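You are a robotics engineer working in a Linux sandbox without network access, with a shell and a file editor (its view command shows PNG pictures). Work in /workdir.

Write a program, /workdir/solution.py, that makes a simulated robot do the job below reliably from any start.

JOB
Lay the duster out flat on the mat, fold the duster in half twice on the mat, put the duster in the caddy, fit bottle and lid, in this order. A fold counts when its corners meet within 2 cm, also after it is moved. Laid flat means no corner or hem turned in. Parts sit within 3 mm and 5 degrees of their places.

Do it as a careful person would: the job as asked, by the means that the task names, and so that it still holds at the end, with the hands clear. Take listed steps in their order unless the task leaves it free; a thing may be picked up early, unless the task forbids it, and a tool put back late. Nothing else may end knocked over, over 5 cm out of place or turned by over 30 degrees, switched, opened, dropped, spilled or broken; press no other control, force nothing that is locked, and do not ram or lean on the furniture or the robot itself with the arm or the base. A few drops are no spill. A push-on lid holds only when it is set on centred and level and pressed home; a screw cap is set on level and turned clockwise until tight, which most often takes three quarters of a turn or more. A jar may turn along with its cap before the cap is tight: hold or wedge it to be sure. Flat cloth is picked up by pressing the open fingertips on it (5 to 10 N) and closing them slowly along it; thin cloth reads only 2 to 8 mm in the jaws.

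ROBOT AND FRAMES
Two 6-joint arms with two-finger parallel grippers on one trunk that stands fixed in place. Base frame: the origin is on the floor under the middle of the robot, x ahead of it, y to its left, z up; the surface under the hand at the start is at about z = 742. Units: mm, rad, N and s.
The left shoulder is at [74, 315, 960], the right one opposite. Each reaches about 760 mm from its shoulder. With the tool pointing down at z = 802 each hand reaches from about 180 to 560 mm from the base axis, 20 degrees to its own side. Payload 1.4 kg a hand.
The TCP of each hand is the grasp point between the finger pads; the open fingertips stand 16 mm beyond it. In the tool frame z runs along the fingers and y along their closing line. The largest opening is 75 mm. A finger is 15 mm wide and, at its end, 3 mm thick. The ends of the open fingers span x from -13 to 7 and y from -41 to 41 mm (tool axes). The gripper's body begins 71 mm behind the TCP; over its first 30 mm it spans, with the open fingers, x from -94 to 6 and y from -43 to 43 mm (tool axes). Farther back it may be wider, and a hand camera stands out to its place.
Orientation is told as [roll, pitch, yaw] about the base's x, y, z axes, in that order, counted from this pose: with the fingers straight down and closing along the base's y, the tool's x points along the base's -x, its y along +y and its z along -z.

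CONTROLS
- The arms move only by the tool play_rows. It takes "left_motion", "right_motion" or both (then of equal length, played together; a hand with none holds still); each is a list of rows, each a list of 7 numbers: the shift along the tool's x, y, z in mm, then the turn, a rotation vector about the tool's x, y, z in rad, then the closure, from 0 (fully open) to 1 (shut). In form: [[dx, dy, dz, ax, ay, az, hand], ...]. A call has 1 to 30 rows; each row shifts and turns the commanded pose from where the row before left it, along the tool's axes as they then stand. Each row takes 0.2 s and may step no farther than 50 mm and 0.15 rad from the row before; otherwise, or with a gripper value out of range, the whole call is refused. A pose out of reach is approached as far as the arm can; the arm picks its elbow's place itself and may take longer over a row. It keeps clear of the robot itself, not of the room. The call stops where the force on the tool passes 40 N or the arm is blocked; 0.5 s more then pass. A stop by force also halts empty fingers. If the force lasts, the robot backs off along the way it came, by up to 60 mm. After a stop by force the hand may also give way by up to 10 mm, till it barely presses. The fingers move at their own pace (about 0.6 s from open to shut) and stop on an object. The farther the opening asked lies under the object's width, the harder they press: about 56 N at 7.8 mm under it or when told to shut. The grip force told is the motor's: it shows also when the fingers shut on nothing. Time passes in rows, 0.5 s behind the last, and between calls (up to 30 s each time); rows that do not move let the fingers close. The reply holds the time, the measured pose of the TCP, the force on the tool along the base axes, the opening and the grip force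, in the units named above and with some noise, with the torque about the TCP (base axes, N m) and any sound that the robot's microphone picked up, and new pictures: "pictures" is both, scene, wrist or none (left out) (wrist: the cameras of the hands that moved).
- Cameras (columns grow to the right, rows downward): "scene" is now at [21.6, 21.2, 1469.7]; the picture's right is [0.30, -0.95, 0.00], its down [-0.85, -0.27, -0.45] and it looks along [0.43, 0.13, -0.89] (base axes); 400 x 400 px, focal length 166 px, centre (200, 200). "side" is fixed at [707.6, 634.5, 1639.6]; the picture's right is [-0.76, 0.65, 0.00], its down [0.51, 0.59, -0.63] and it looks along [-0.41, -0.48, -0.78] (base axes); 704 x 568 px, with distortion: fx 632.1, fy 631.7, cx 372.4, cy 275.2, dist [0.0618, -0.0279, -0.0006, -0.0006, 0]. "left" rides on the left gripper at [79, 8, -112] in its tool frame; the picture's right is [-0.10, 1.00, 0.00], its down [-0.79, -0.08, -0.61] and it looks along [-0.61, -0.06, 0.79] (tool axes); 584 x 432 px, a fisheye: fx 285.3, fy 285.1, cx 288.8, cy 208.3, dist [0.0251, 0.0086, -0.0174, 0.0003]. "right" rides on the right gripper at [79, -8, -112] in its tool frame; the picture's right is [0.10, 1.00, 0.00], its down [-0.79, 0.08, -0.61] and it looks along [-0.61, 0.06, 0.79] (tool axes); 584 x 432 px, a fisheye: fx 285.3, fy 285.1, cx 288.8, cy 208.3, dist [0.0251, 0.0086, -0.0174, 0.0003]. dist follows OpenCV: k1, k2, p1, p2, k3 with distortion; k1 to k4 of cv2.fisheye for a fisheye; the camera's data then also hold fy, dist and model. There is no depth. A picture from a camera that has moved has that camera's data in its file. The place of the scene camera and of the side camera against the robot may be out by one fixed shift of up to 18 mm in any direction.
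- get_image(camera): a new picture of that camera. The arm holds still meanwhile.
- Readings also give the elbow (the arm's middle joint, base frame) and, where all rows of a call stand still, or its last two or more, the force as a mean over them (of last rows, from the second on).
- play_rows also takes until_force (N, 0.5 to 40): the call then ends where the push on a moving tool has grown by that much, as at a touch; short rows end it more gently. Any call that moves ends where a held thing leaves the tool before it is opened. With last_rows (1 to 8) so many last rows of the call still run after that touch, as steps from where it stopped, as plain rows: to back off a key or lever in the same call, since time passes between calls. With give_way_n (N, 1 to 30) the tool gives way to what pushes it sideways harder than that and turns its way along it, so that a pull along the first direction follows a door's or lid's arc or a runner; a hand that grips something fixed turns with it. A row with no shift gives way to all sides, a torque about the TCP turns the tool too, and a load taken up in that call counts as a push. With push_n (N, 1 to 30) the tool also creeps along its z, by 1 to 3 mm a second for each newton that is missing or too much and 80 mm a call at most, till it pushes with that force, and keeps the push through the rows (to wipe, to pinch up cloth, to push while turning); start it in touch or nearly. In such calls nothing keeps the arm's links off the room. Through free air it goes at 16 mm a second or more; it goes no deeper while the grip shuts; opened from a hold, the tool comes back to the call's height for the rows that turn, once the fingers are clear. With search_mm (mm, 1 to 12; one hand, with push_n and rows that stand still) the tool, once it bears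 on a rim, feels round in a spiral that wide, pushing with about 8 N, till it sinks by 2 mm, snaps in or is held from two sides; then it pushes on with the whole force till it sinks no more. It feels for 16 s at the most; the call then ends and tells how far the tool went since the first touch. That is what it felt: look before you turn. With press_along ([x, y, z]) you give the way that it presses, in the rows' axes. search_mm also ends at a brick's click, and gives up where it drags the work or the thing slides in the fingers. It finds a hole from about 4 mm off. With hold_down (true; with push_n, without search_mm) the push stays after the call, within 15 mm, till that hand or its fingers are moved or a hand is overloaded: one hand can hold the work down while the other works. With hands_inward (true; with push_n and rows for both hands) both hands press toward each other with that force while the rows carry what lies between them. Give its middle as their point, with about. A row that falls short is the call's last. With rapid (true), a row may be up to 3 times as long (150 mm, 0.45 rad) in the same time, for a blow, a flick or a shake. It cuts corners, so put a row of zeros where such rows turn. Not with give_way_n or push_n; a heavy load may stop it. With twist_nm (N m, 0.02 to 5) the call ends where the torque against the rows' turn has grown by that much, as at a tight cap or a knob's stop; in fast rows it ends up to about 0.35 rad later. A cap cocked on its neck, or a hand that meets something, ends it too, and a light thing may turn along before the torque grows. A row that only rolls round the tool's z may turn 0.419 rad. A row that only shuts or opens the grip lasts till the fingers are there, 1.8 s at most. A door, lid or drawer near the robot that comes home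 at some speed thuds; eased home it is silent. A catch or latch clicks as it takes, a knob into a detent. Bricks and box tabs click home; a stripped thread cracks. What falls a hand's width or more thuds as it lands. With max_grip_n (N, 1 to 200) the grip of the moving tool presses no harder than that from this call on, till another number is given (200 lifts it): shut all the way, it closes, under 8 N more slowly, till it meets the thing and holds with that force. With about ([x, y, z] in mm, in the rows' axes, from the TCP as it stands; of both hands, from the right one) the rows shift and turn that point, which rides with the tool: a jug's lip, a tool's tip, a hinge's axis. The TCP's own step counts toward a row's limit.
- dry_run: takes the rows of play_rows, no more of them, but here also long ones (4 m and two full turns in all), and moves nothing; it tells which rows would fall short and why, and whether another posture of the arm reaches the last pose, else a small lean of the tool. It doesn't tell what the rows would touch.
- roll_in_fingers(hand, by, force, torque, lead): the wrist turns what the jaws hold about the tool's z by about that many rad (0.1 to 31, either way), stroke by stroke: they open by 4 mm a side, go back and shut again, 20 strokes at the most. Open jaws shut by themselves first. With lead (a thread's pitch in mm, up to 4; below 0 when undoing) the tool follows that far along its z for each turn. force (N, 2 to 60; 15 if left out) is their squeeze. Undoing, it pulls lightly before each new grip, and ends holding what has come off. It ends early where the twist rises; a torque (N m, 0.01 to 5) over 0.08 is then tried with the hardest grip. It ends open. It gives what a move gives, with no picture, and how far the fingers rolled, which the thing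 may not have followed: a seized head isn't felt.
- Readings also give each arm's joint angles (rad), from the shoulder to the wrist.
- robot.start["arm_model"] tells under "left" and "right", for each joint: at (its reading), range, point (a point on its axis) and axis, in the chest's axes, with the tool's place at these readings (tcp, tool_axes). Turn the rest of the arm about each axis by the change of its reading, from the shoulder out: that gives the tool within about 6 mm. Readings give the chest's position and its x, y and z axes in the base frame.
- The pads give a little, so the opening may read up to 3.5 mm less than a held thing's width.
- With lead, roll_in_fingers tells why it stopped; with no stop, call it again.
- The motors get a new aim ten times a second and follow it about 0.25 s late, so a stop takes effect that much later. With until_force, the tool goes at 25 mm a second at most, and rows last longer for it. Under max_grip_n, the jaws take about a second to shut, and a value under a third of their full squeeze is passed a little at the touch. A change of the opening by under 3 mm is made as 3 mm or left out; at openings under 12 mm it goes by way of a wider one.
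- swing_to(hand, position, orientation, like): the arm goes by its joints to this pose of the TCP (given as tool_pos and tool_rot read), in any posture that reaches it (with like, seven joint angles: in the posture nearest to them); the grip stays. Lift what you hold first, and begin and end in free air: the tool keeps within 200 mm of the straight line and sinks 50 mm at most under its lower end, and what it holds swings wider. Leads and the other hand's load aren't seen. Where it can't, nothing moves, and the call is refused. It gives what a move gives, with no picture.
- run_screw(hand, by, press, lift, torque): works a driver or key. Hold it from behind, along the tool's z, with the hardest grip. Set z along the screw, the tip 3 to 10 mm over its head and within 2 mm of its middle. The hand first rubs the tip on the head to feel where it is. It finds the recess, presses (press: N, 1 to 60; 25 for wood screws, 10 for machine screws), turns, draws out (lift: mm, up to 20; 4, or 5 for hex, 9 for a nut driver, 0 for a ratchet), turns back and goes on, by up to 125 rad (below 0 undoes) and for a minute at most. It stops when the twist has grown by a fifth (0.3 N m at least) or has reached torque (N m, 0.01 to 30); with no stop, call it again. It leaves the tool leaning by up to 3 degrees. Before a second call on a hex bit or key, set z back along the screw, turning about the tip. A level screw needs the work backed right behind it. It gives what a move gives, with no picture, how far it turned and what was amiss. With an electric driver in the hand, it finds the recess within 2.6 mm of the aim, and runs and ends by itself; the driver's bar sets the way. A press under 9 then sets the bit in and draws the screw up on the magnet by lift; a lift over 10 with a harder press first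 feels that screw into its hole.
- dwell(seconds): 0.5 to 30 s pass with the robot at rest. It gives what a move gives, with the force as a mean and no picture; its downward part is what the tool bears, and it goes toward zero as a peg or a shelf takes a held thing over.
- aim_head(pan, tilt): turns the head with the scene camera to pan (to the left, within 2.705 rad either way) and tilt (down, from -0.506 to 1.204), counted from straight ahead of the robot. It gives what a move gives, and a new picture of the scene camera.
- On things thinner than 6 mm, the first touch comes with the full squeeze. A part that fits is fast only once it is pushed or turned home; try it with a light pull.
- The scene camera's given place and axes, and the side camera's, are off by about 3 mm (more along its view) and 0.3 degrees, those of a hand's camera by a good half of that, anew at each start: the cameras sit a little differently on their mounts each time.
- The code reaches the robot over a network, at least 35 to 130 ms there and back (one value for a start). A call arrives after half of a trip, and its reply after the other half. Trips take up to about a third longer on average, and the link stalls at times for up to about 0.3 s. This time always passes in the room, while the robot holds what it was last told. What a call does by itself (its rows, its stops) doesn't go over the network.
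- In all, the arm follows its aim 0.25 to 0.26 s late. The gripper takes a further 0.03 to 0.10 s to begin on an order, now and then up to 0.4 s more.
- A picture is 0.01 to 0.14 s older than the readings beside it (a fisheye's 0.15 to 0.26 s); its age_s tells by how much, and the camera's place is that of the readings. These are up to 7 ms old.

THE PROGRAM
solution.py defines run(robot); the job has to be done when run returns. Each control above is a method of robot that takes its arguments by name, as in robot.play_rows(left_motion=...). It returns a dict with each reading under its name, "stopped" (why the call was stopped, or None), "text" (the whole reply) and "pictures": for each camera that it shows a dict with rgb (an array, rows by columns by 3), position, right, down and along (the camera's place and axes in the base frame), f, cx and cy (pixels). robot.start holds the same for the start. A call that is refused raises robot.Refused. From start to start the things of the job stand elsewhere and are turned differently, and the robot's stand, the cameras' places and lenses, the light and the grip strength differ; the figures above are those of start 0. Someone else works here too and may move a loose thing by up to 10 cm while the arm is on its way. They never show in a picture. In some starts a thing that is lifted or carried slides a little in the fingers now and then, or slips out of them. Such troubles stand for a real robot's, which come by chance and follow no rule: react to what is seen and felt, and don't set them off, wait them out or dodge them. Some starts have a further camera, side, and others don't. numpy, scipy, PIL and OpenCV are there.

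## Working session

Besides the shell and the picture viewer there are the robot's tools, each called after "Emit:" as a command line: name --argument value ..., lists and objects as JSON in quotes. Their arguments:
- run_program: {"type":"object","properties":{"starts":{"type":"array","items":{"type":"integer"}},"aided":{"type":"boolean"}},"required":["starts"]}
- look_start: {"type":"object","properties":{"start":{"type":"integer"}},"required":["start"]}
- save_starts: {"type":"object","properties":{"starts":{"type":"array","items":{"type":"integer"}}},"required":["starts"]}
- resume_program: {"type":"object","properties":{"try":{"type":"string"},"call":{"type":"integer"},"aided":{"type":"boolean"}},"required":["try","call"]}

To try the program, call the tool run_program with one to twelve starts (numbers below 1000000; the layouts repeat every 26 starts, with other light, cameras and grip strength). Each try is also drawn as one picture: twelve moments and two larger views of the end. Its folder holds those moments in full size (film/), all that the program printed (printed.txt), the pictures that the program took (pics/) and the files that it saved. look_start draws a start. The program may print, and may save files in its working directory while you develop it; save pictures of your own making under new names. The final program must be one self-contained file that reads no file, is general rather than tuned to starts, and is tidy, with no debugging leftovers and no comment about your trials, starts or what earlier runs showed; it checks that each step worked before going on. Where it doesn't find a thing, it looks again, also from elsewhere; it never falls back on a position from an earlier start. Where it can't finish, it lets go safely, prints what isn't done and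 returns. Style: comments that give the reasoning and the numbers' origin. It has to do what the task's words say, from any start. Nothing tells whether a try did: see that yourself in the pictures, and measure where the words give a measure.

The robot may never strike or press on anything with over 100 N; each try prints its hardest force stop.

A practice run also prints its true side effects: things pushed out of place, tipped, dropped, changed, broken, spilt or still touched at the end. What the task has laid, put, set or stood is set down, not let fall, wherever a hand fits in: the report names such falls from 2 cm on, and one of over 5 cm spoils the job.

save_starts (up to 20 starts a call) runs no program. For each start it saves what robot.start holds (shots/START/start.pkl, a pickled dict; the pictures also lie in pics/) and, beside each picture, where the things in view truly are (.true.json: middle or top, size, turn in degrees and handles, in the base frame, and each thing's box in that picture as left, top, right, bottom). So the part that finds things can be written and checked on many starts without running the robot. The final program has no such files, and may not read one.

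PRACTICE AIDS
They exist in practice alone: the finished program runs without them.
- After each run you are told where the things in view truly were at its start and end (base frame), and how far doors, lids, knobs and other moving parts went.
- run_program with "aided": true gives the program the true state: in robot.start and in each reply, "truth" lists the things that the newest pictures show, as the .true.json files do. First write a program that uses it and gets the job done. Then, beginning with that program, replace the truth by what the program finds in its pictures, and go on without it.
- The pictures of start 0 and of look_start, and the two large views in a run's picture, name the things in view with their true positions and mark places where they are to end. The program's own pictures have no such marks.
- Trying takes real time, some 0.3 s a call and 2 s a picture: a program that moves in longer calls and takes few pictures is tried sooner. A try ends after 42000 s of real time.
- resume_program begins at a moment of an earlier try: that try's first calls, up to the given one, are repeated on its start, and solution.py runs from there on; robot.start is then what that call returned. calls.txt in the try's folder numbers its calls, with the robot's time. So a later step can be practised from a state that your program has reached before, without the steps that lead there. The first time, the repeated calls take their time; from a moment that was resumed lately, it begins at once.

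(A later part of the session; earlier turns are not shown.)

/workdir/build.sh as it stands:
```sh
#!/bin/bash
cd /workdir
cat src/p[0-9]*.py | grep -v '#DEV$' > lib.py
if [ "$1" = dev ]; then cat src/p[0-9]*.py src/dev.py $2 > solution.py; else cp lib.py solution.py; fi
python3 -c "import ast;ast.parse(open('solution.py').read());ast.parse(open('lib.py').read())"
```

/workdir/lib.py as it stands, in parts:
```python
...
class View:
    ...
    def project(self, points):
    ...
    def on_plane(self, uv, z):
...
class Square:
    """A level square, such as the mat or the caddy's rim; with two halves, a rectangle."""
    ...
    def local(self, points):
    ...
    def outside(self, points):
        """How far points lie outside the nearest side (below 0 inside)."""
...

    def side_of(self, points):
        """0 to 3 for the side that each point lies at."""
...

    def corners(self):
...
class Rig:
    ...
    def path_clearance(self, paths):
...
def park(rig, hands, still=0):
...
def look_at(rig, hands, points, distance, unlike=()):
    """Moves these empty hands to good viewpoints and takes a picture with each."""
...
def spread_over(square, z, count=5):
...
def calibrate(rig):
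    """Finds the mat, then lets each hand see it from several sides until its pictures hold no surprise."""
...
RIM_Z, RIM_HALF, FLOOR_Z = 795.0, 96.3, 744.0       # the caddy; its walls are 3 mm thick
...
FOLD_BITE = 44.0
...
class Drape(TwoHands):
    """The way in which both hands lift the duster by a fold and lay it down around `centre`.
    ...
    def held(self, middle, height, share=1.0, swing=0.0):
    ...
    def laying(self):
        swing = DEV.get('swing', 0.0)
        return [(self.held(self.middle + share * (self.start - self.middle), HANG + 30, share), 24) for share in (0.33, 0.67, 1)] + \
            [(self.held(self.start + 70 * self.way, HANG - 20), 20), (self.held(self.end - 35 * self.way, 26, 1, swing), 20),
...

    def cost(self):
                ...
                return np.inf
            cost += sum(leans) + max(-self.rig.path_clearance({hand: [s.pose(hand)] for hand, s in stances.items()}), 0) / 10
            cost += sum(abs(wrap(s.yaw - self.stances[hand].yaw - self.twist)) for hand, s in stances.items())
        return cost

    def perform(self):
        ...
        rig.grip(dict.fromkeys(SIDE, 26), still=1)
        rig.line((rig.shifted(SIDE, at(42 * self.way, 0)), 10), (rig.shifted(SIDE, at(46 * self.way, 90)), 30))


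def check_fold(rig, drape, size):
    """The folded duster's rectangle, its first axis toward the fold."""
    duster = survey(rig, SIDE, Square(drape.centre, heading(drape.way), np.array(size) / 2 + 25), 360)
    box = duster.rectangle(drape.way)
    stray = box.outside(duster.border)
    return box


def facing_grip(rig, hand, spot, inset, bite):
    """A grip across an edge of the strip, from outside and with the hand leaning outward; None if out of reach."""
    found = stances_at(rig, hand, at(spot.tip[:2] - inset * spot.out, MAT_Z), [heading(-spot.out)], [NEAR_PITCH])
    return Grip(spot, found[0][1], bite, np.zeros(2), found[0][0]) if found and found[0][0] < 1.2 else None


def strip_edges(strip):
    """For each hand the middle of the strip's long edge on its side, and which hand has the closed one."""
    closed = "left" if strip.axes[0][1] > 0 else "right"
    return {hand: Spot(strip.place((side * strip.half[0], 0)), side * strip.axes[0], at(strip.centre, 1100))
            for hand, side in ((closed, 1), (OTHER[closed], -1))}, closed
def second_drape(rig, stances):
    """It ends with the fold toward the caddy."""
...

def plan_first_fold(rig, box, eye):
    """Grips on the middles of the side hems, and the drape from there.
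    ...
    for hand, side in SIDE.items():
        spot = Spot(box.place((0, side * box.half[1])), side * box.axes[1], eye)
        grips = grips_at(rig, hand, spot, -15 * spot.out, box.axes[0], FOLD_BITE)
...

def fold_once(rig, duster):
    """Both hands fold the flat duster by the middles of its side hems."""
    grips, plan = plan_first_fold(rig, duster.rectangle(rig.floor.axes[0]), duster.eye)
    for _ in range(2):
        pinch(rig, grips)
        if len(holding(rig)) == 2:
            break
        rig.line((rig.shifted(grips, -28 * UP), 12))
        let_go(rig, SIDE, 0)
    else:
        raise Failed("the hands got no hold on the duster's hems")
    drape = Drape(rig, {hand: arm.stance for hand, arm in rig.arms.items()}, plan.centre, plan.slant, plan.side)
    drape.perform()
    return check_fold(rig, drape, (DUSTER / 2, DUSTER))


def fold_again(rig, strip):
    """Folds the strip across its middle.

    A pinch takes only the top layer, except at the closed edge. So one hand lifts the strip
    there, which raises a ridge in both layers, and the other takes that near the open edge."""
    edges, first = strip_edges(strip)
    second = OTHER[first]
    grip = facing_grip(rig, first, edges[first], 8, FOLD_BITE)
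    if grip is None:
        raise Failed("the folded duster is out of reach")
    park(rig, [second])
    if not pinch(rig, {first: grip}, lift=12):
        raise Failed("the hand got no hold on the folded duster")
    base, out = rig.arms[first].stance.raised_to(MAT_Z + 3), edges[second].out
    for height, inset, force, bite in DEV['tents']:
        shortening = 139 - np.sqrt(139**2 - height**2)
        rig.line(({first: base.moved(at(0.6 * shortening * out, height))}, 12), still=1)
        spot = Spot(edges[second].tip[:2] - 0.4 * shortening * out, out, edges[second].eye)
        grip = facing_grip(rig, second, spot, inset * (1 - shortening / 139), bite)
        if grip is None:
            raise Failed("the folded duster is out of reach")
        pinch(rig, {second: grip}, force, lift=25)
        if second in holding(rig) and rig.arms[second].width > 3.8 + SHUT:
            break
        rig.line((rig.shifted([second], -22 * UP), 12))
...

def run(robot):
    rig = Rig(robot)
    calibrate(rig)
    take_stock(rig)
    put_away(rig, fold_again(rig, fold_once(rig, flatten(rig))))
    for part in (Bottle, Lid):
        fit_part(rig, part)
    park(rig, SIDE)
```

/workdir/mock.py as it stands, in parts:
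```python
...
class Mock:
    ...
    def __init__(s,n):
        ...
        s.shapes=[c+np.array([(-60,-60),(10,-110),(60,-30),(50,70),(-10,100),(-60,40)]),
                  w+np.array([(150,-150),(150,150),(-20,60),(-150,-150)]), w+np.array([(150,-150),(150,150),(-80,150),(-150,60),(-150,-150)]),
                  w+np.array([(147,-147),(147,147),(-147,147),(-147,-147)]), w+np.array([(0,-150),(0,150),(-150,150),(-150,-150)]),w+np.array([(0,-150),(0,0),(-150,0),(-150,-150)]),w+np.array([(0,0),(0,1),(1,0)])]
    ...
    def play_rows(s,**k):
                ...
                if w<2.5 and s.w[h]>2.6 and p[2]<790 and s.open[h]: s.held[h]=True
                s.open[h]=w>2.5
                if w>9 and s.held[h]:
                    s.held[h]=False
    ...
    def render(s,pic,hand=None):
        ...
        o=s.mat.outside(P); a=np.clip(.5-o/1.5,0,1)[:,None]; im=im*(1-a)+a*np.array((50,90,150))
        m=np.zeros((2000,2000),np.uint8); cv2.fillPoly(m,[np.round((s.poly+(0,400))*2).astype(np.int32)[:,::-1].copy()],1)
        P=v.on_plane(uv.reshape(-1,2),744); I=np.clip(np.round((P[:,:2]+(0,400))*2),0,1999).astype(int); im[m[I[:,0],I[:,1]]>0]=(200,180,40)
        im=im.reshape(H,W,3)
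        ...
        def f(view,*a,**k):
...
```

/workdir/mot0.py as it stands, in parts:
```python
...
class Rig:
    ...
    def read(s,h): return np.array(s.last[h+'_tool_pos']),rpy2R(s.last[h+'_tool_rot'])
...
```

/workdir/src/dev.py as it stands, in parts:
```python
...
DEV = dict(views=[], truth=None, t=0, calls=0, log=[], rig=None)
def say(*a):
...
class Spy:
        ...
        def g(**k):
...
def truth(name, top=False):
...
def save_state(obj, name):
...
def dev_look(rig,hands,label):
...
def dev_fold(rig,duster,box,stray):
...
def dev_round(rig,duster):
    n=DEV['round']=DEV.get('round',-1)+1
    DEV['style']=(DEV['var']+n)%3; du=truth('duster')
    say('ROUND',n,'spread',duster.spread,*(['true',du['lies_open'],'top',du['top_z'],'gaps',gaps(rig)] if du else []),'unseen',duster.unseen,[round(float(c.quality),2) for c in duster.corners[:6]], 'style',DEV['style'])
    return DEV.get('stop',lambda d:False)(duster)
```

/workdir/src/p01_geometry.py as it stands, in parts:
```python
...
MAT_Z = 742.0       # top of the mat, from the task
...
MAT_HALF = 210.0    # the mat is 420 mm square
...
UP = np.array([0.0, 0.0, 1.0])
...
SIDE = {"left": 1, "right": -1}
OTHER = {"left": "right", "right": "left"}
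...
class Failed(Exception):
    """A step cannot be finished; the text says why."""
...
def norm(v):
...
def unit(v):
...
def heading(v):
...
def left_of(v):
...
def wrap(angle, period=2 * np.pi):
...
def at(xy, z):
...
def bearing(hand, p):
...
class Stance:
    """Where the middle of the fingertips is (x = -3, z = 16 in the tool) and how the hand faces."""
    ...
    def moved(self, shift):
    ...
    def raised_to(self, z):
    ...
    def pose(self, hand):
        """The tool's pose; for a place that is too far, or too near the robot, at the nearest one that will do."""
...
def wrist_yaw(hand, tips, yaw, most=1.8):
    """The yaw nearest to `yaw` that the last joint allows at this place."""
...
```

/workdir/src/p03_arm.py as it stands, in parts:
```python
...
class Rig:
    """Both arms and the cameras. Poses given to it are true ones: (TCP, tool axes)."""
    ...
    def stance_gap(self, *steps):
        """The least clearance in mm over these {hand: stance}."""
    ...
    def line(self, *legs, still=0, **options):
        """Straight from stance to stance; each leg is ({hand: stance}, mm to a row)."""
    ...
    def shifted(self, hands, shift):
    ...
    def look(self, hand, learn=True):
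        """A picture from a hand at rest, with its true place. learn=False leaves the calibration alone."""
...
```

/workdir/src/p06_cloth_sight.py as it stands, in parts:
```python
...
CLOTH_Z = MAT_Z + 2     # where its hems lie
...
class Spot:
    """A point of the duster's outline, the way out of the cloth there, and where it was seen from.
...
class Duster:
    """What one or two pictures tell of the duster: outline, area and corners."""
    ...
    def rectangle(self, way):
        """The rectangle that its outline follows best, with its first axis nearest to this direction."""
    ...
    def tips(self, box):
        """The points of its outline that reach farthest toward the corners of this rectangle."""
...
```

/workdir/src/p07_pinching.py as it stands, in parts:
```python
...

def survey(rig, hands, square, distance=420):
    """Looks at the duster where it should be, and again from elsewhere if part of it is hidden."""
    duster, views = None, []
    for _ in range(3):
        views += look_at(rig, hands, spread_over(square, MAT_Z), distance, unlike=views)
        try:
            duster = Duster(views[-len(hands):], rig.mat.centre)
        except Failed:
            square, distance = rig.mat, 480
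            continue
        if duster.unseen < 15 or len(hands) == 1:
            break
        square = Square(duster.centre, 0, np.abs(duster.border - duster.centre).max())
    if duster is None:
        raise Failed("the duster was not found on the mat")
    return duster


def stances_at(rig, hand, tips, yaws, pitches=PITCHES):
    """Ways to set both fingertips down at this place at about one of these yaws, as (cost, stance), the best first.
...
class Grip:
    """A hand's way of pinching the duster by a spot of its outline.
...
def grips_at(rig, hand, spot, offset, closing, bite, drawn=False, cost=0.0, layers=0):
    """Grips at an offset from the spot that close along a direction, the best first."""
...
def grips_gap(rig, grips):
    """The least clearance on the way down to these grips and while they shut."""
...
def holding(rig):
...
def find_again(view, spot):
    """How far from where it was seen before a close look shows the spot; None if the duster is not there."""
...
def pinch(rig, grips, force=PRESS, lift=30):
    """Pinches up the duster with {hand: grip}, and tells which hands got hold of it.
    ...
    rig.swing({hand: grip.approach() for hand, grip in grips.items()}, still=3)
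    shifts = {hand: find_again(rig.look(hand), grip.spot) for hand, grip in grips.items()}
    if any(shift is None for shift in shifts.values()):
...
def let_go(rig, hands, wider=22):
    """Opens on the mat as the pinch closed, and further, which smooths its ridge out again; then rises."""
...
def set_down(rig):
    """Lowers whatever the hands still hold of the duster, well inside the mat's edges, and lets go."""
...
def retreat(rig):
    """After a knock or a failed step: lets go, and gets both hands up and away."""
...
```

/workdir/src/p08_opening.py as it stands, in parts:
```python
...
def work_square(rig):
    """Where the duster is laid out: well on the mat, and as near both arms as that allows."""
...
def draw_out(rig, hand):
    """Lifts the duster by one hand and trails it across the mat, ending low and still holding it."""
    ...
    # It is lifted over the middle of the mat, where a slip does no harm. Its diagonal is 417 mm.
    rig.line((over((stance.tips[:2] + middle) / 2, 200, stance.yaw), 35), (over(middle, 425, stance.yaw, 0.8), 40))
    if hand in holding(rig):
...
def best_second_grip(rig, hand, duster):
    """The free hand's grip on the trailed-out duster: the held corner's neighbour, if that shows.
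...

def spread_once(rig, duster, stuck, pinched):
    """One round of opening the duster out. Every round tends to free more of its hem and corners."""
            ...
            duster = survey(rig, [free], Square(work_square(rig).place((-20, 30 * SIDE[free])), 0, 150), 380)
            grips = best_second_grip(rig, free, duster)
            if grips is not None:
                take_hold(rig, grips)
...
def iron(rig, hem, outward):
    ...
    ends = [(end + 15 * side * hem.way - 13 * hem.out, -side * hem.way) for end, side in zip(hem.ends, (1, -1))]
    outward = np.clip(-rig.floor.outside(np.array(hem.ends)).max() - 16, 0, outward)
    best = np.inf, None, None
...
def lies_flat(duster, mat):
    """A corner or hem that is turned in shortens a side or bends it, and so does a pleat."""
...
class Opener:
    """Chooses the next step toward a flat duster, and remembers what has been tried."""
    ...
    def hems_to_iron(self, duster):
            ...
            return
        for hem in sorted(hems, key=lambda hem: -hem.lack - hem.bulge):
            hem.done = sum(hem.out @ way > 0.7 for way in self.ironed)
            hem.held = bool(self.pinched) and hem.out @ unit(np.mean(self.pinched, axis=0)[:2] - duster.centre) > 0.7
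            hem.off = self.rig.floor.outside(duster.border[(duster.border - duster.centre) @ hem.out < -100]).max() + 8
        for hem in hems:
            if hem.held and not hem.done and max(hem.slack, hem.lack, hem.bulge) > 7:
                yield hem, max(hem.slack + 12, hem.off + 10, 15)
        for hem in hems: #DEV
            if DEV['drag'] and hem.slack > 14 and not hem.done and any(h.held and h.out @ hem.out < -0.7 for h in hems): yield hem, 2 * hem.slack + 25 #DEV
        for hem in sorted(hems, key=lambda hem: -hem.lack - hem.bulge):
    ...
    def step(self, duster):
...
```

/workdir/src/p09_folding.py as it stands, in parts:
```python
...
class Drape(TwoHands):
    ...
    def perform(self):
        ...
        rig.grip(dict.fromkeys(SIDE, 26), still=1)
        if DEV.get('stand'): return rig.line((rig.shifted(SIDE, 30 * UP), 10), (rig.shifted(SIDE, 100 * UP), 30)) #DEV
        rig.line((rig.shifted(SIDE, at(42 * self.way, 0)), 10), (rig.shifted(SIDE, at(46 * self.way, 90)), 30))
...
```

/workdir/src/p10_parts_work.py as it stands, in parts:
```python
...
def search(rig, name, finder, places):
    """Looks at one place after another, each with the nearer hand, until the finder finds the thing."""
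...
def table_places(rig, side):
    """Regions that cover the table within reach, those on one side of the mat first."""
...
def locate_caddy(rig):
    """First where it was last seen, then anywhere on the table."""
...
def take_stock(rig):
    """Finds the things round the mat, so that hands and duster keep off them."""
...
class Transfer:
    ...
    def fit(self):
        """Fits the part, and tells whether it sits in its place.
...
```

```bash
cd /workdir; cat > ed.py <<'E'
def sub(path, old, new, n=1):
    s=open(path).read(); assert s.count(old)>=1,(path,old); assert n==0 or s.count(old)==n,(path,old,s.count(old)); open(path,'w').write(s.replace(old,new))
def between(path,a,b,new):
    s=open(path).read(); i=s.index(a); j=s.index(b,i) if b else len(s); open(path,'w').write(s[:i]+new+s[j:])
import glob
P={int(f[5:7]):f for f in glob.glob('src/p[0-9]*.py')}
E
python3 - <<'E'
from ed import *
sub(P[2],'''    def side_of(self, points):''','''    def room(self, points, way):
        """How far the foremost of these points is from the side that lies in this direction."""
        axis = np.argmax(np.abs(self.axes @ way))
        return float(self.half[axis] - (self.local(points)[:, axis] * np.sign(self.axes[axis] @ way)).max())

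    def side_of(self, points):''')
sub(P[8],'''np.clip(-rig.floor.outside(np.array(hem.ends)).max() - 16, 0, outward)''','''np.clip(rig.floor.room(hem.ends, hem.out) - 16, 0, outward)''')
between(P[8],'''        for hem in sorted(hems, key=lambda hem: -hem.lack - hem.bulge):
            hem.done''','''        for hem in hems:
            if hem.held''','''        for hem in hems:
            hem.done = sum(hem.out @ way > 0.7 for way in self.ironed)
            hem.held = bool(self.pinched) and hem.out @ unit(np.mean(self.pinched, axis=0)[:2] - duster.centre) > 0.7
            hem.off = 8 - self.rig.floor.room(duster.border, -hem.out)
''')
sub(P[8],'''over((stance.tips[:2] + middle) / 2, 200, stance.yaw)''','''over((stance.tips[:2] + middle) / 2, max(200, stance.tips[2] - MAT_Z), stance.yaw)''')
sub(P[8],'''def spread_once(''','''def fetch(rig):
    """Finds the duster in the caddy or anywhere on the table, and trails it back onto the mat."""
    def finder(view, place):
        try:
            duster = Duster([view], place.centre, 230)
        except Failed:
            return None
        return duster if rig.mat.local(duster.centre)[0] < MAT_HALF else None   # the leaflet shows a duster too

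    duster = search(rig, "duster", finder, [Square(rig.caddy.centre, 0, 150)] + table_places(rig, -1))
    others = [box for name, (box, _) in rig.room.items() if name not in ("caddy", "lid")]
    contour = duster.border.astype(np.float32)

    def worth(place):
        """Well inside its outline, and clear of the caddy's walls and the other things."""
        clear = min(abs(rig.caddy.outside(place)), *(box.distance(place) for box in others))
        return min(cv2.pointPolygonTest(contour, place, True), 30) + min(clear, 55) - 0.02 * norm(place - duster.centre)

    place = np.array(max(product(*np.linspace(contour.min(0), contour.max(0), 21).T), key=worth), float)
    hand = "left" if place[1] > 0 else "right"
    park(rig, [OTHER[hand]])
    grip = Grip(None, Stance(at(place, MAT_Z + 3), bearing(hand, place)), 44, np.zeros(2), 0)
    if pinch(rig, {hand: grip}):
        rig.line(({hand: rig.arms[hand].stance.raised_to(MAT_Z + 380)}, 30))
        draw_out(rig, hand)
        set_down(rig)


def spread_once(''')
sub(P[7],'''    shifts = {hand: find_again(rig.look(hand), grip.spot) for hand, grip in grips.items()}''','''    shifts = {hand: find_again(rig.look(hand), grip.spot) if grip.spot else np.zeros(3) for hand, grip in grips.items()}''')
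between(P[7],'def survey(','def stances_at(','''def survey(rig, hands, square, distance=420):
    """Looks at the duster where it should be, and again from elsewhere if part of it is hidden; None if it is not on the mat."""
    duster, views = None, []
    for _ in range(3):
        views += look_at(rig, hands, spread_over(square, MAT_Z), distance, unlike=views)
        try:
            duster = Duster(views[-len(hands):], rig.mat.centre)
        except Failed:
            square, distance = rig.mat, 480
            continue
        if duster.unseen < 15 or len(hands) == 1:
            break
        square = Square(duster.centre, 0, np.abs(duster.border - duster.centre).max())
    return duster


''')
sub(P[8],'''            grips = best_second_grip(rig, free, duster)
''','''            grips = duster and best_second_grip(rig, free, duster)
''')

p=P[9]
sub(p,'''max(-self.rig.path_clearance({hand: [s.pose(hand)] for hand, s in stances.items()}), 0) / 10''','''max(-self.rig.stance_gap(stances), 0) / 10''')
sub(p,'''        swing = DEV.get('swing', 0.0)
''','''        swing = DEV['swing']
''')
between(p,'''        if DEV.get('stand')''','def facing_grip(','''        rig.line((rig.shifted(SIDE, at(42 * self.way, 0)), 10), (rig.shifted(SIDE, at(46 * self.way, 90)), 30))
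        for arm in rig.arms.values():
            arm.grip = None


def folded(duster, way, folds):
    """The rectangle of a duster with so many neat folds, its first axis toward the last one; else None.

    The layers can't be told apart from above, but where two corners miss each other, the outline
    is longer by half as much, or no rectangle."""
    box = duster.rectangle(way)
    stray = box.outside(duster.border)
    excess = 2 * box.half - ((143, 293), (143, 143))[folds - 1]
    dev_fold(DEV['rig'], duster, box, stray) #DEV
    if not duster.unseen and excess.min() > -12 and excess.max() < DEV['excess'] and np.abs(stray).max() < DEV['stray']:
        return box
    return None


''')
sub(p,'''side * strip.axes[0], at(strip.centre, 1100))''','''side * strip.axes[0], raised=True)''')
sub(p,'def plan_first_fold(rig, box, eye):','def plan_first_fold(rig, box):')
sub(p,'side * box.axes[1], eye)','side * box.axes[1])')
between(p,'def fold_once(',None,'''def fold_once(rig, duster):
    """Both hands fold the flat duster by the middles of its side hems."""
    grips, plan = plan_first_fold(rig, duster.rectangle(rig.floor.axes[0]))
    if len(pinch(rig, grips)) < 2:
        raise Failed("the hands got no hold on the duster's hems")
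    return Drape(rig, {hand: arm.stance for hand, arm in rig.arms.items()}, plan.centre, plan.slant, plan.side)


def fold_again(rig, strip):
    """Folds the strip across its middle.

    A pinch takes only the top layer, except at the closed edge. So one hand lifts the strip
    there, which raises a ridge in both layers, and the other takes that near the open edge."""
    edges, first = strip_edges(strip)
    second = OTHER[first]
    grip = facing_grip(rig, first, edges[first], 8, FOLD_BITE)
    if grip is None:
        raise Failed("the folded duster is out of reach")
    park(rig, [second])
    if not pinch(rig, {first: grip}, lift=12):
        raise Failed("the hand got no hold on the folded duster")
    base, out = rig.arms[first].stance.raised_to(MAT_Z + 3), edges[second].out
    for height, inset, force, bite in DEV['tents']:
        shortening = 139 - np.sqrt(139**2 - height**2)
        rig.line(({first: base.moved(at(0.6 * shortening * out, height))}, 12), still=1)
        dev_look(rig, [first], 'tent') #DEV
        spot = Spot(edges[second].tip[:2] - 0.4 * shortening * out, out, raised=True)
        grip = facing_grip(rig, second, spot, inset * (1 - shortening / 139), bite)
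        if grip is None:
            raise Failed("the folded duster is out of reach")
        say('TENT', height, inset, force, bite, 'gap', grips_gap(rig, {second: grip})) #DEV
        if pinch(rig, {second: grip}, force, lift=25):
            dev_look(rig, [second], 'tent') #DEV
            if rig.arms[second].width > 2.8:
                return second_drape(rig, {hand: arm.stance for hand, arm in rig.arms.items()})
            rig.line((rig.shifted([second], -22 * UP), 12))
            let_go(rig, [second], 0)
    raise Failed("the hand got no hold on both layers")


def put_away(rig, packet):
    """Takes the folded duster by its last fold and trails it over the caddy's rim, which keeps its layers together."""
    park(rig, ["left"])
    locate_caddy(rig)
    hand, caddy = "right", rig.caddy
    spot = Spot(packet.place((packet.half[0], 0)), packet.axes[0], raised=True)
    way = min([*caddy.axes, *-caddy.axes], key=lambda axis: axis[1])
    twist = wrap(heading(way) - heading(spot.out))
    choices = grips_at(rig, hand, spot, -10 * spot.out, left_of(spot.out), FOLD_BITE)
    if DEV['carry'] == 1: choices = grips_at(rig, hand, spot, -6 * spot.out, -spot.out, 40, drawn=True, layers=4) #DEV
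    grip = min(choices, key=lambda g: g.cost + 2 * max(abs(wrap(g.stance.yaw + twist)) - 1.6, 0), default=None)
    if grip is None or not pinch(rig, {hand: grip}, lift=20):
        raise Failed("the hand got no hold on the folded duster")
    stance, high = rig.arms[hand].stance, 830
    dev_look(rig, [hand], 'tent') #DEV

    def over(past, z):
        place = caddy.centre + (past - RIM_HALF) * way
        return {hand: Stance(at(place, z), wrist_yaw(hand, place, stance.yaw + twist))}

    rig.line((over(-110, (785 + high) / 2), 16), (over(-45, high), 16), still=1)
    dev_look(rig, [], 'carried') #DEV
    if hand not in holding(rig):
        raise Failed("the duster slipped out of the jaws")
    rig.line((over(50, high), 16), still=1)
    dev_look(rig, [], 'carried') #DEV
    rig.line((over(115, 800), 14), (over(150, 762), 10), still=1)
    dev_look(rig, [hand], 'inside') #DEV
    rig.grip({hand: 30}, still=2)
    rig.arms[hand].grip = None
    rig.line((over(150, 785), 8), (over(150, 870), 20))
    return way


def lies_in_caddy(rig, way):
    """Still folded, and wholly below and within the rim, so that the lid will fit."""
    view = look_at(rig, ["right"], spread_over(rig.caddy, 770), 330)[0]
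    duster = Duster([view], rig.caddy.centre, 200)
    at_rim = view.on_plane(view.project(np.c_[duster.border, np.full(len(duster.border), CLOTH_Z)]), RIM_Z)
    say('in caddy', float(rig.caddy.outside(at_rim).max())) #DEV
    return folded(duster, way, 2) is not None and rig.caddy.outside(at_rim).max() < 2


def stow_duster(rig):
    """Opens, folds and stows the duster. Each step starts from a new look, and a fold that is not neat is undone."""
    opener, work = Opener(rig), work_square(rig)
    drape, folds, strayed = None, 0, False
    for _ in range(70):
        try:
            square = Square(drape.centre, 0, (175, 105)[folds - 1]) if folds else Square(work.centre, work.yaw, work.half + 30)
            duster = None if strayed else survey(rig, SIDE, square, 360 if folds else 420)
            if duster is None or rig.mat.outside(duster.centre) > 0:
                folds, strayed = 0, False
                fetch(rig)
                continue
            box = folds and folded(duster, drape.way, folds)
            if not folds: dev_round(rig, duster) #DEV
            if not box:
                folds = 0
            if folds == 2:
                way = put_away(rig, box)
                if lies_in_caddy(rig, way):
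                    return
                strayed = True
            elif folds == 1 or lies_flat(duster, rig.mat) or DEV['anyway'](duster):
                save_state(rig, '%d_%d' % (folds, DEV['calls'])) #DEV
                drape = fold_again(rig, box) if folds else fold_once(rig, duster)
                drape.perform()
                folds, opener = folds + 1, Opener(rig)
                opener.pinched = [arm.tips() for arm in rig.arms.values()]
            else:
                opener.step(duster)
        except Failed as failure:
            print("while handling the duster:", failure)
            say('FAILED', failure) #DEV
            retreat(rig)
    raise Failed("the duster is not folded and in the caddy")
''')
open(P[11],'w').write('''

def run(robot):
    rig = Rig(robot)
    calibrate(rig)
    take_stock(rig)
    stow_duster(rig)
    for part in (Bottle, Lid):
        fit_part(rig, part)
    park(rig, SIDE)
''')
sub('src/dev.py','''    DEV['style']=(DEV['var']+n)%3; du=truth('duster')''','''    du=truth('duster')''')
sub('src/dev.py',''',[round(float(c.quality),2) for c in duster.corners[:6]], 'style',DEV['style'])
    return DEV.get('stop',lambda d:False)(duster)''',''',[round(float(c.quality),2) for c in duster.corners[:4]])''')
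open('e9.py','w').write('''def run(robot):
    robot=Spy(robot); rig=Rig(robot); DEV['limit']=720; i=DEV['var']%12
    DEV['shake']=(i//2)%2; DEV['swing']=0.5*((i//3)%2); DEV['carry']=i%2; DEV['recoil']=[0,0.8,1.3][i%3]
    DEV['iron']=[3.5,5][i//6]; DEV['drag']=(i//4+i)%2; DEV['excess']=20; DEV['stray']=20
    DEV['tents']=[(70,30,4,56),(85,30,4,64)]
    DEV['anyway']=lambda d: DEV['t']>480 and d.spread>.92
    say('VARIANT',i,{k:DEV[k] for k in ('shake','swing','carry','recoil','iron','drag')})
    try:
        try:
            calibrate(rig); DEV['rig']=rig; take_stock(rig)
            stow_duster(rig); say('DONE duster'); save_state(rig,'stowed%d'%DEV['calls'])
            for part in (Bottle,Lid): fit_part(rig,part); say('DONE',part.name)
            park(rig,SIDE)
        except Failed as e: say('FAILED all',e); retreat(rig)
    except TimeUp: say('TIME UP')
''')
# mock: a state with a slack hem that needs ironing
sub('mock.py','''w+np.array([(150,-150),(150,150),(-80,150),(-150,60),(-150,-150)]),''','''w+np.array([(147,-147),(147,147),(-125,135),(-105,0),(-125,-135)]),''')
sub('mock.py','''                s.open[h]=w>2.5
''','''                if w<1 and not any(s.held.values()) and p[2]<765 and s.k==2 and not s.open[h] and s.t>s.__dict__.setdefault('ti',s.t)+20: s.k=3; s.poly=s.shapes[3]
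                s.open[h]=w>2.5
''')
E
./build.sh dev e9.py; (python3 mock.py 1 2>&1 | tail -5; grep -v " view \|tips" /tmp/mock_start1/dev.txt | cut -c1-190 | head -70) 
```

```text
laid [424.08895991 140.13872699] [-0.40470085  0.91444914] [-0.43125821  0.90222855]
laid [348.68290161  -6.38585446] [-0.91472625 -0.4040741 ] [-0.99288968 -0.11903814]
1 ended 445.4000000000001
[0 0s] VARIANT 1 {'shake': 0, 'swing': 0.0, 'carry': 1, 'recoil': 0.8, 'iron': 3.5, 'drag': 1}
[19 35s] ROUND 0 spread 0.21 true 0.23 top 802.00 gaps [ 91.4 148.8  77.8 123.8  59.2 204.5] unseen 0 [0.92, 0.82, 0.4, 0.37]
[19 35s] flat? lack [211.1 113.3 227.9 133.2] bulge [ 1.3 30.9  4.1 28.1] out -101.12 yaw -0.61
[19 35s] pair 0.18 0.18
[26 48s] PINCH left Corner [533.    1.9 744.4] q 0.92 angle 1.51 own 1 48.19 bite 42 draw 21.00 cost 0.32 yaw -35 pitch 0.40 shift [0.3 0.3 0. ] err [-31.8  23.1 -40.3] F [0. 0. 0.]
[28 52s] lifted [1.6]
[34 73s] second 0.56 [(0.03, 379), (0.1, 379), (0.61, 277), (0.49, 291), (0.39, 287), (0.5, 262)]
[40 82s] PINCH right Spot [549.6 118.5 744. ] q 0.00 angle 0.00 own 0 25.66 bite 42 draw 0.00 cost 0.64 yaw 13 pitch 0.80 shift [0. 0. 0.] err [-40.6 -29.3 -62.4] F [0. 0. 0.]
[42 86s] lifted [1.6]
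[46 94s] lay way 1 start -278.90 end 87.00 twist -0.93 width 259.95 overhang [20. 20.] cost 0.02 recoil 16.00
[54 114s] ROUND 1 spread 0.65 true 0.23 top 802.00 gaps [ 91.4 148.8  77.8 123.8  59.2 204.5] unseen 0 [1.0, 0.87, 0.83]
[54 114s] flat? lack [  1.1  -1.1 105.4  51.5] bulge [1.1 2.4 1.6 2. ] out -15.14 yaw -0.00
[54 114s] pair 0.72 0.09
[61 124s] PINCH left Corner [582.4 201.8 743.9] q 0.87 angle 1.09 own 3 54.51 bite 45 draw 0.00 cost 0.24 yaw 60 pitch 0.30 shift [0.4 0.1 0. ] err [-28.6   1.8 -34. ] F [0. 0. 0.]
[61 124s] PINCH right Corner [581.9 -94.8 743.8] q 1.00 angle 1.55 own 1 127.63 bite 42 draw 20.58 cost 0.87 yaw 77 pitch 0.40 shift [0.8 0.  0. ] err [-28.5 -18.8 -38.5] F [0. 0. 0.]
[63 127s] lifted [1.6, 1.6]
[67 135s] lay way 1 start -278.90 end 78.33 twist 0.12 width 262.90 overhang [13.3 44. ] cost 0.00 recoil 16.00
[75 153s] ROUND 2 spread 0.85 true 0.23 top 802.00 gaps [ 91.4 148.8  77.8 123.8  59.2 204.5] unseen 0 [1.0, 1.0, 1.0, 1.0]
[75 153s] flat? lack [24.9  4.7 25.5 27.9] bulge [ 1.5  1.3  1.6 19. ] out -19.02 yaw -0.04
[75 153s] IRON [580.2 -91. ] [579.5 199.3] lack 4.67 bulge 1.32 slack 25.17 outward 37.17 cost 0.48
[80 162s]   on [-21.    5.  -26.5] [0. 0. 0.] [-26.9  -8.  -31.9] [0. 0. 0.]
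[81 164s]   off [ -3.5  17.5 -20.4] [0. 0. 0.] [-11.  -22.9 -25.7] [0. 0. 0.]
[85 170s] ROUND 3 spread 0.85 true 0.23 top 802.00 gaps [ 91.4 148.8  77.8 123.8  59.2 204.5] unseen 0 [1.0, 1.0, 1.0, 1.0]
[85 170s] flat? lack [26.1  3.9 24.6 27.9] bulge [ 1.   1.8  1.6 19.3] out -18.23 yaw -0.05
[85 170s] IRON [310.2 187.8] [310.3 -79.3] lack 27.86 bulge 19.28 slack 25.35 outward 25.29 cost 0.00
[90 178s]   on [ -9.    3.6 -11.9] [0. 0. 0.] [ -7.5  -7.1 -15.3] [0. 0. 0.]
[91 181s]   off [-7.8 14.7 -1.5] [0. 0. 0.] [ -7.3 -18.9  -2.9] [0. 0. 0.]
[95 187s] ROUND 4 spread 0.99 true 0.23 top 802.00 gaps [ 91.4 148.8  77.8 123.8  59.2 204.5] unseen 0 [1.0, 1.0, 1.0, 1.0]
[95 187s] flat? lack [5.2 4.5 3.9 3.7] bulge [1.6 2.4 1.7 1.5] out -18.00 yaw 0.00
[95 187s] STATE 0_95
[102 195s] PINCH left Spot [433.9 200.5 744. ] q 0.00 angle 0.00 own 2 80.55 bite 44.00 draw 0.00 cost 0.17 yaw 86 pitch -0.00 shift [0. 1. 0.] err [-25.6   9.8 -21.1] F [0. 0. 0.]
[102 195s] PINCH right Spot [433.9 -91.9 744. ] q 0.00 angle 0.00 own 1 185.61 bite 44.00 draw 0.00 cost 0.00 yaw 89 pitch -0.00 shift [-0. -1.  0.] err [-15.5  -6.6 -25.5] F [0. 0. 0.]
[104 198s] lifted [1.6, 1.6]
[104 198s] drape [445.7  95.7] twist -1.15 way [-40.8  91.3] run 230 width 264.35 cost 0.87
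[116 219s] FOLD size [145.5 292.2] at [443.9  92.4] yaw 1.99 stray -0.89 0.66 spread 0.49 gaps [ 91.4 148.8  77.8 123.8  59.2 204.5] top 802.00 open 0.23
[116 219s] STATE 1_116
[123 232s] PINCH left Spot [414.5 158.9 744. ] q 0.00 angle 0.00 own 2 91.65 bite 44.00 draw 0.00 cost 0.48 yaw -66 pitch 0.60 shift [0. 0. 0.] err [-34.1  18.2 -25.8] F [0. 0. 0.]
[125 235s] lifted [4.6]
[128 237s] TENT 70 30 4 56 gap 30.87
[134 246s] PINCH right Spot [470.3  32.7 744. ] q 0.00 angle 0.00 own 0 95.73 bite 56 draw 0.00 cost 0.48 yaw 113 pitch 0.60 shift [0. 0. 0.] err [-14.4 -20.7 -30. ] F [0. 0. 0.]
[136 250s] lifted [4.6]
[138 250s] drape [393.9  14.3] twist 0.00 way [-91.5 -40.4] run 240 width 93.00 cost 1.13
[150 271s] FOLD size [145.9 147.1] at [394.7  13.8] yaw 3.56 stray -0.64 0.47 spread 0.25 gaps [ 91.4 148.8  77.8 123.8  59.2 204.5] top 802.00 open 0.23
[159 284s] PINCH right Spot [327.9 -15.7 744. ] q 0.00 angle 0.00 own 0 234.40 bite 40 draw 19.73 cost 0.41 yaw -56 pitch -0.00 shift [0. 0. 0.] err [-25.3 -27.6 -24.3] F [0. 0. 0.]
[161 288s] lifted [4.6]
[174 305s] in caddy -29.24
[174 305s] FOLD size [140. 140.] at [ 439.  -245.6] yaw -1.57 stray -0.59 0.77 spread 0.23 gaps [ 91.4 148.8  77.8 123.8  59.2 204.5] top 802.00 open 0.23
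[174 305s] DONE duster
[174 305s] STATE stowed174
[184 321s] picked bottle left [0. 0. 0.] 31 pitch 0.20
[186 325s] in hand [0. 0. 0. 0.] 0.00
[204 351s] picked bottle right [0. 0. 0.] 31 pitch 0.30
[206 355s] in hand [0. 0. 0. 0.] 0.00
[209 360s] over [ 0.   0.8 18. ]
[210 362s] dipped [ -6.8  -0.1 -17.9]
[211 367s] eased [  5.5  -0.3 -22.2] [0. 0. 0.]
[212 369s] pressed [-34.5  -4.3 -35.2] [0. 0. 0.] 31
[214 370s]   TRUE polish bottle [141.2   4.3] [740.0, 844.0] 99.00 0 caddy lid [-20. 776.] [740.0, 780.0] -156.00 0 caddy [464.0, -245.0, 767.0] -90.00
[218 374s] DONE bottle
[228 388s] picked lid left [0. 0. 0.] 32 pitch 0.00
[230 394s] in hand [0. 0. 0.] [0. 0. 0.]
[248 421s] picked lid right [0. 0. 0.] 32 pitch 0.25
[250 427s] in hand [0. 0. 0.] [0. 0. 0.]
[253 430s] over [-4.7 -1.3  5.5]
[254 432s] dipped [ -6.1  -1.5 -11.8]
[255 437s] eased [ -6.6  -1.4 -28. ] [0. 0. 0.]
[256 439s] pressed [-58.1  -7.9 -46.6] [0. 0. 0.] 32
[258 440s]   TRUE polish bottle [141.2   4.3] [740.0, 844.0] 99.00 0 caddy lid [14.9  3.4] [740.0, 780.0] -156.00 0 caddy [464.0, -245.0, 767.0] -90.00
[262 444s] DONE lid
```

```bash
cd /workdir; for pair in "12 13" "16 19" "21 9"; do for n in $pair; do (python3 mock.py $n 2>&1 | grep -v "^laid" | tail -3; grep -c "FAILED\|tight" /tmp/mock_start$n/dev.txt; grep "FAILED\|tight\|cost inf" /tmp/mock_start$n/dev.txt | head -3 | cut -c1-200) & done; wait; done
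```

```text
    c=g.spot; d=np.linalg.norm(own(rig)[:,:2]-c.tip[:2]-shifts[h][:2],axis=1) if truth('duster') else np.zeros(1)
                                              ^^^^^
AttributeError: 'NoneType' object has no attribute 'tip'
0
12 ended 449.9999999999998
0
    c=g.spot; d=np.linalg.norm(own(rig)[:,:2]-c.tip[:2]-shifts[h][:2],axis=1) if truth('duster') else np.zeros(1)
                                              ^^^^^
AttributeError: 'NoneType' object has no attribute 'tip'
0
    c=g.spot; d=np.linalg.norm(own(rig)[:,:2]-c.tip[:2]-shifts[h][:2],axis=1) if truth('duster') else np.zeros(1)
                                              ^^^^^
AttributeError: 'NoneType' object has no attribute 'tip'
0
9 ended 449.19999999999993
0
21 ended 448.80000000000007
0
```

```bash
cd /workdir; grep -h "in caddy" -A1 /tmp/mock_start{13,16,19}/dev.txt | cut -c1-150; python3 - <<'E'
from ed import *
sub('src/dev.py',"c=g.spot; d=","c=g.spot or Spot(g.stance.tips,None); d=")
E
./build.sh dev e9.py; sed -i 's/^    G\[.run.\](m)/    G["DEV"]["mock"]=1; G["run"](m)/' mock.py; python3 mock.py 13 2>&1 | tail -3;  grep -v " view \|tips" /tmp/mock_start13/dev.txt | grep -A12 -m1 "in caddy" | cut -c1-170
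```

```text
[175 298s] in caddy 81.28
[175 298s] FOLD size [268.9 139.8] at [ 438.1 -409.9] yaw -1.57 stray -17.74 0.69 spread 0.43 gaps [ 87.1 152.4  60.  103.6  74.9 182.5] top 817.00 op
--
[175 299s] in caddy 57.35
[175 299s] FOLD size [224.  139.8] at [ 438.1 -387.5] yaw -1.57 stray -20.89 19.91 spread 0.36 gaps [ 75.9 149.6  71.3 124.7  81.9 175.1] top 811.00 o
--
[178 305s] in caddy 82.68
[178 305s] FOLD size [269.2 139.6] at [ 338.  -459.6] yaw -1.57 stray -23.94 1.18 spread 0.42 gaps [ 83.9 126.1  72.2  94.2  51.3 171.8] top 808.00 op
laid [424.53972452  41.63158659] [-0.40155888  0.91583321] [-0.42073334  0.90718436]
laid [348.69981768 -10.34702866] [-0.91571155 -0.40183623] [-0.99373684 -0.11174569]
13 ended 723.3999999999997
[175 298s] in caddy 81.28
[175 298s] FOLD size [268.9 139.8] at [ 438.1 -409.9] yaw -1.57 stray -17.74 0.69 spread 0.43 gaps [ 87.1 152.4  60.  103.6  74.9 182.5] top 817.00 open 0.24
[182 308s] PINCH right Spot [ 438.4 -380.   744. ] q 0.00 angle 0.00 own 1 255.67 bite 44 draw 0.00 cost 0.00 yaw -11 pitch 0.00 shift [0. 0. 0.] err [-12.4   2.4 -20.9] 
[184 312s] lifted [4.6]
[205 359s] PINCH right Spot [ 438.2 -380.   744. ] q 0.00 angle 0.00 own 1 255.76 bite 44 draw 0.00 cost 0.00 yaw -11 pitch 0.00 shift [0. 0. 0.] err [-12.4   2.4 -20.9] 
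[207 362s] lifted [4.6]
[228 409s] PINCH right Spot [ 438.2 -380.   744. ] q 0.00 angle 0.00 own 1 255.75 bite 44 draw 0.00 cost 0.00 yaw -11 pitch 0.00 shift [0. 0. 0.] err [-12.5   2.4 -20.9] 
[230 412s] lifted [4.6]
[251 459s] PINCH right Spot [ 438.3 -380.   744. ] q 0.00 angle 0.00 own 1 255.72 bite 44 draw 0.00 cost 0.00 yaw -11 pitch 0.00 shift [0. 0. 0.] err [-12.5   2.4 -20.9] 
[253 463s] lifted [4.6]
[274 509s] PINCH right Spot [ 438.1 -380.   744. ] q 0.00 angle 0.00 own 1 255.79 bite 44 draw 0.00 cost 0.00 yaw -11 pitch 0.00 shift [0. 0. 0.] err [-12.5   2.4 -20.9] 
[276 513s] lifted [4.6]
[297 559s] PINCH right Spot [ 438.3 -380.   744. ] q 0.00 angle 0.00 own 1 255.72 bite 44 draw 0.00 cost 0.00 yaw -11 pitch 0.00 shift [0. 0. 0.] err [-12.5   2.4 -20.9] 
```

```bash
cd /workdir; sed -i 's/(0,400))\*2/(0,600))*2/g; s/np.zeros((2000,2000),np.uint8)/np.zeros((2400,2400),np.uint8)/; s/,0,1999)/,0,2399)/' mock.py
./build.sh dev e9.py
```

```text
(no output)
```

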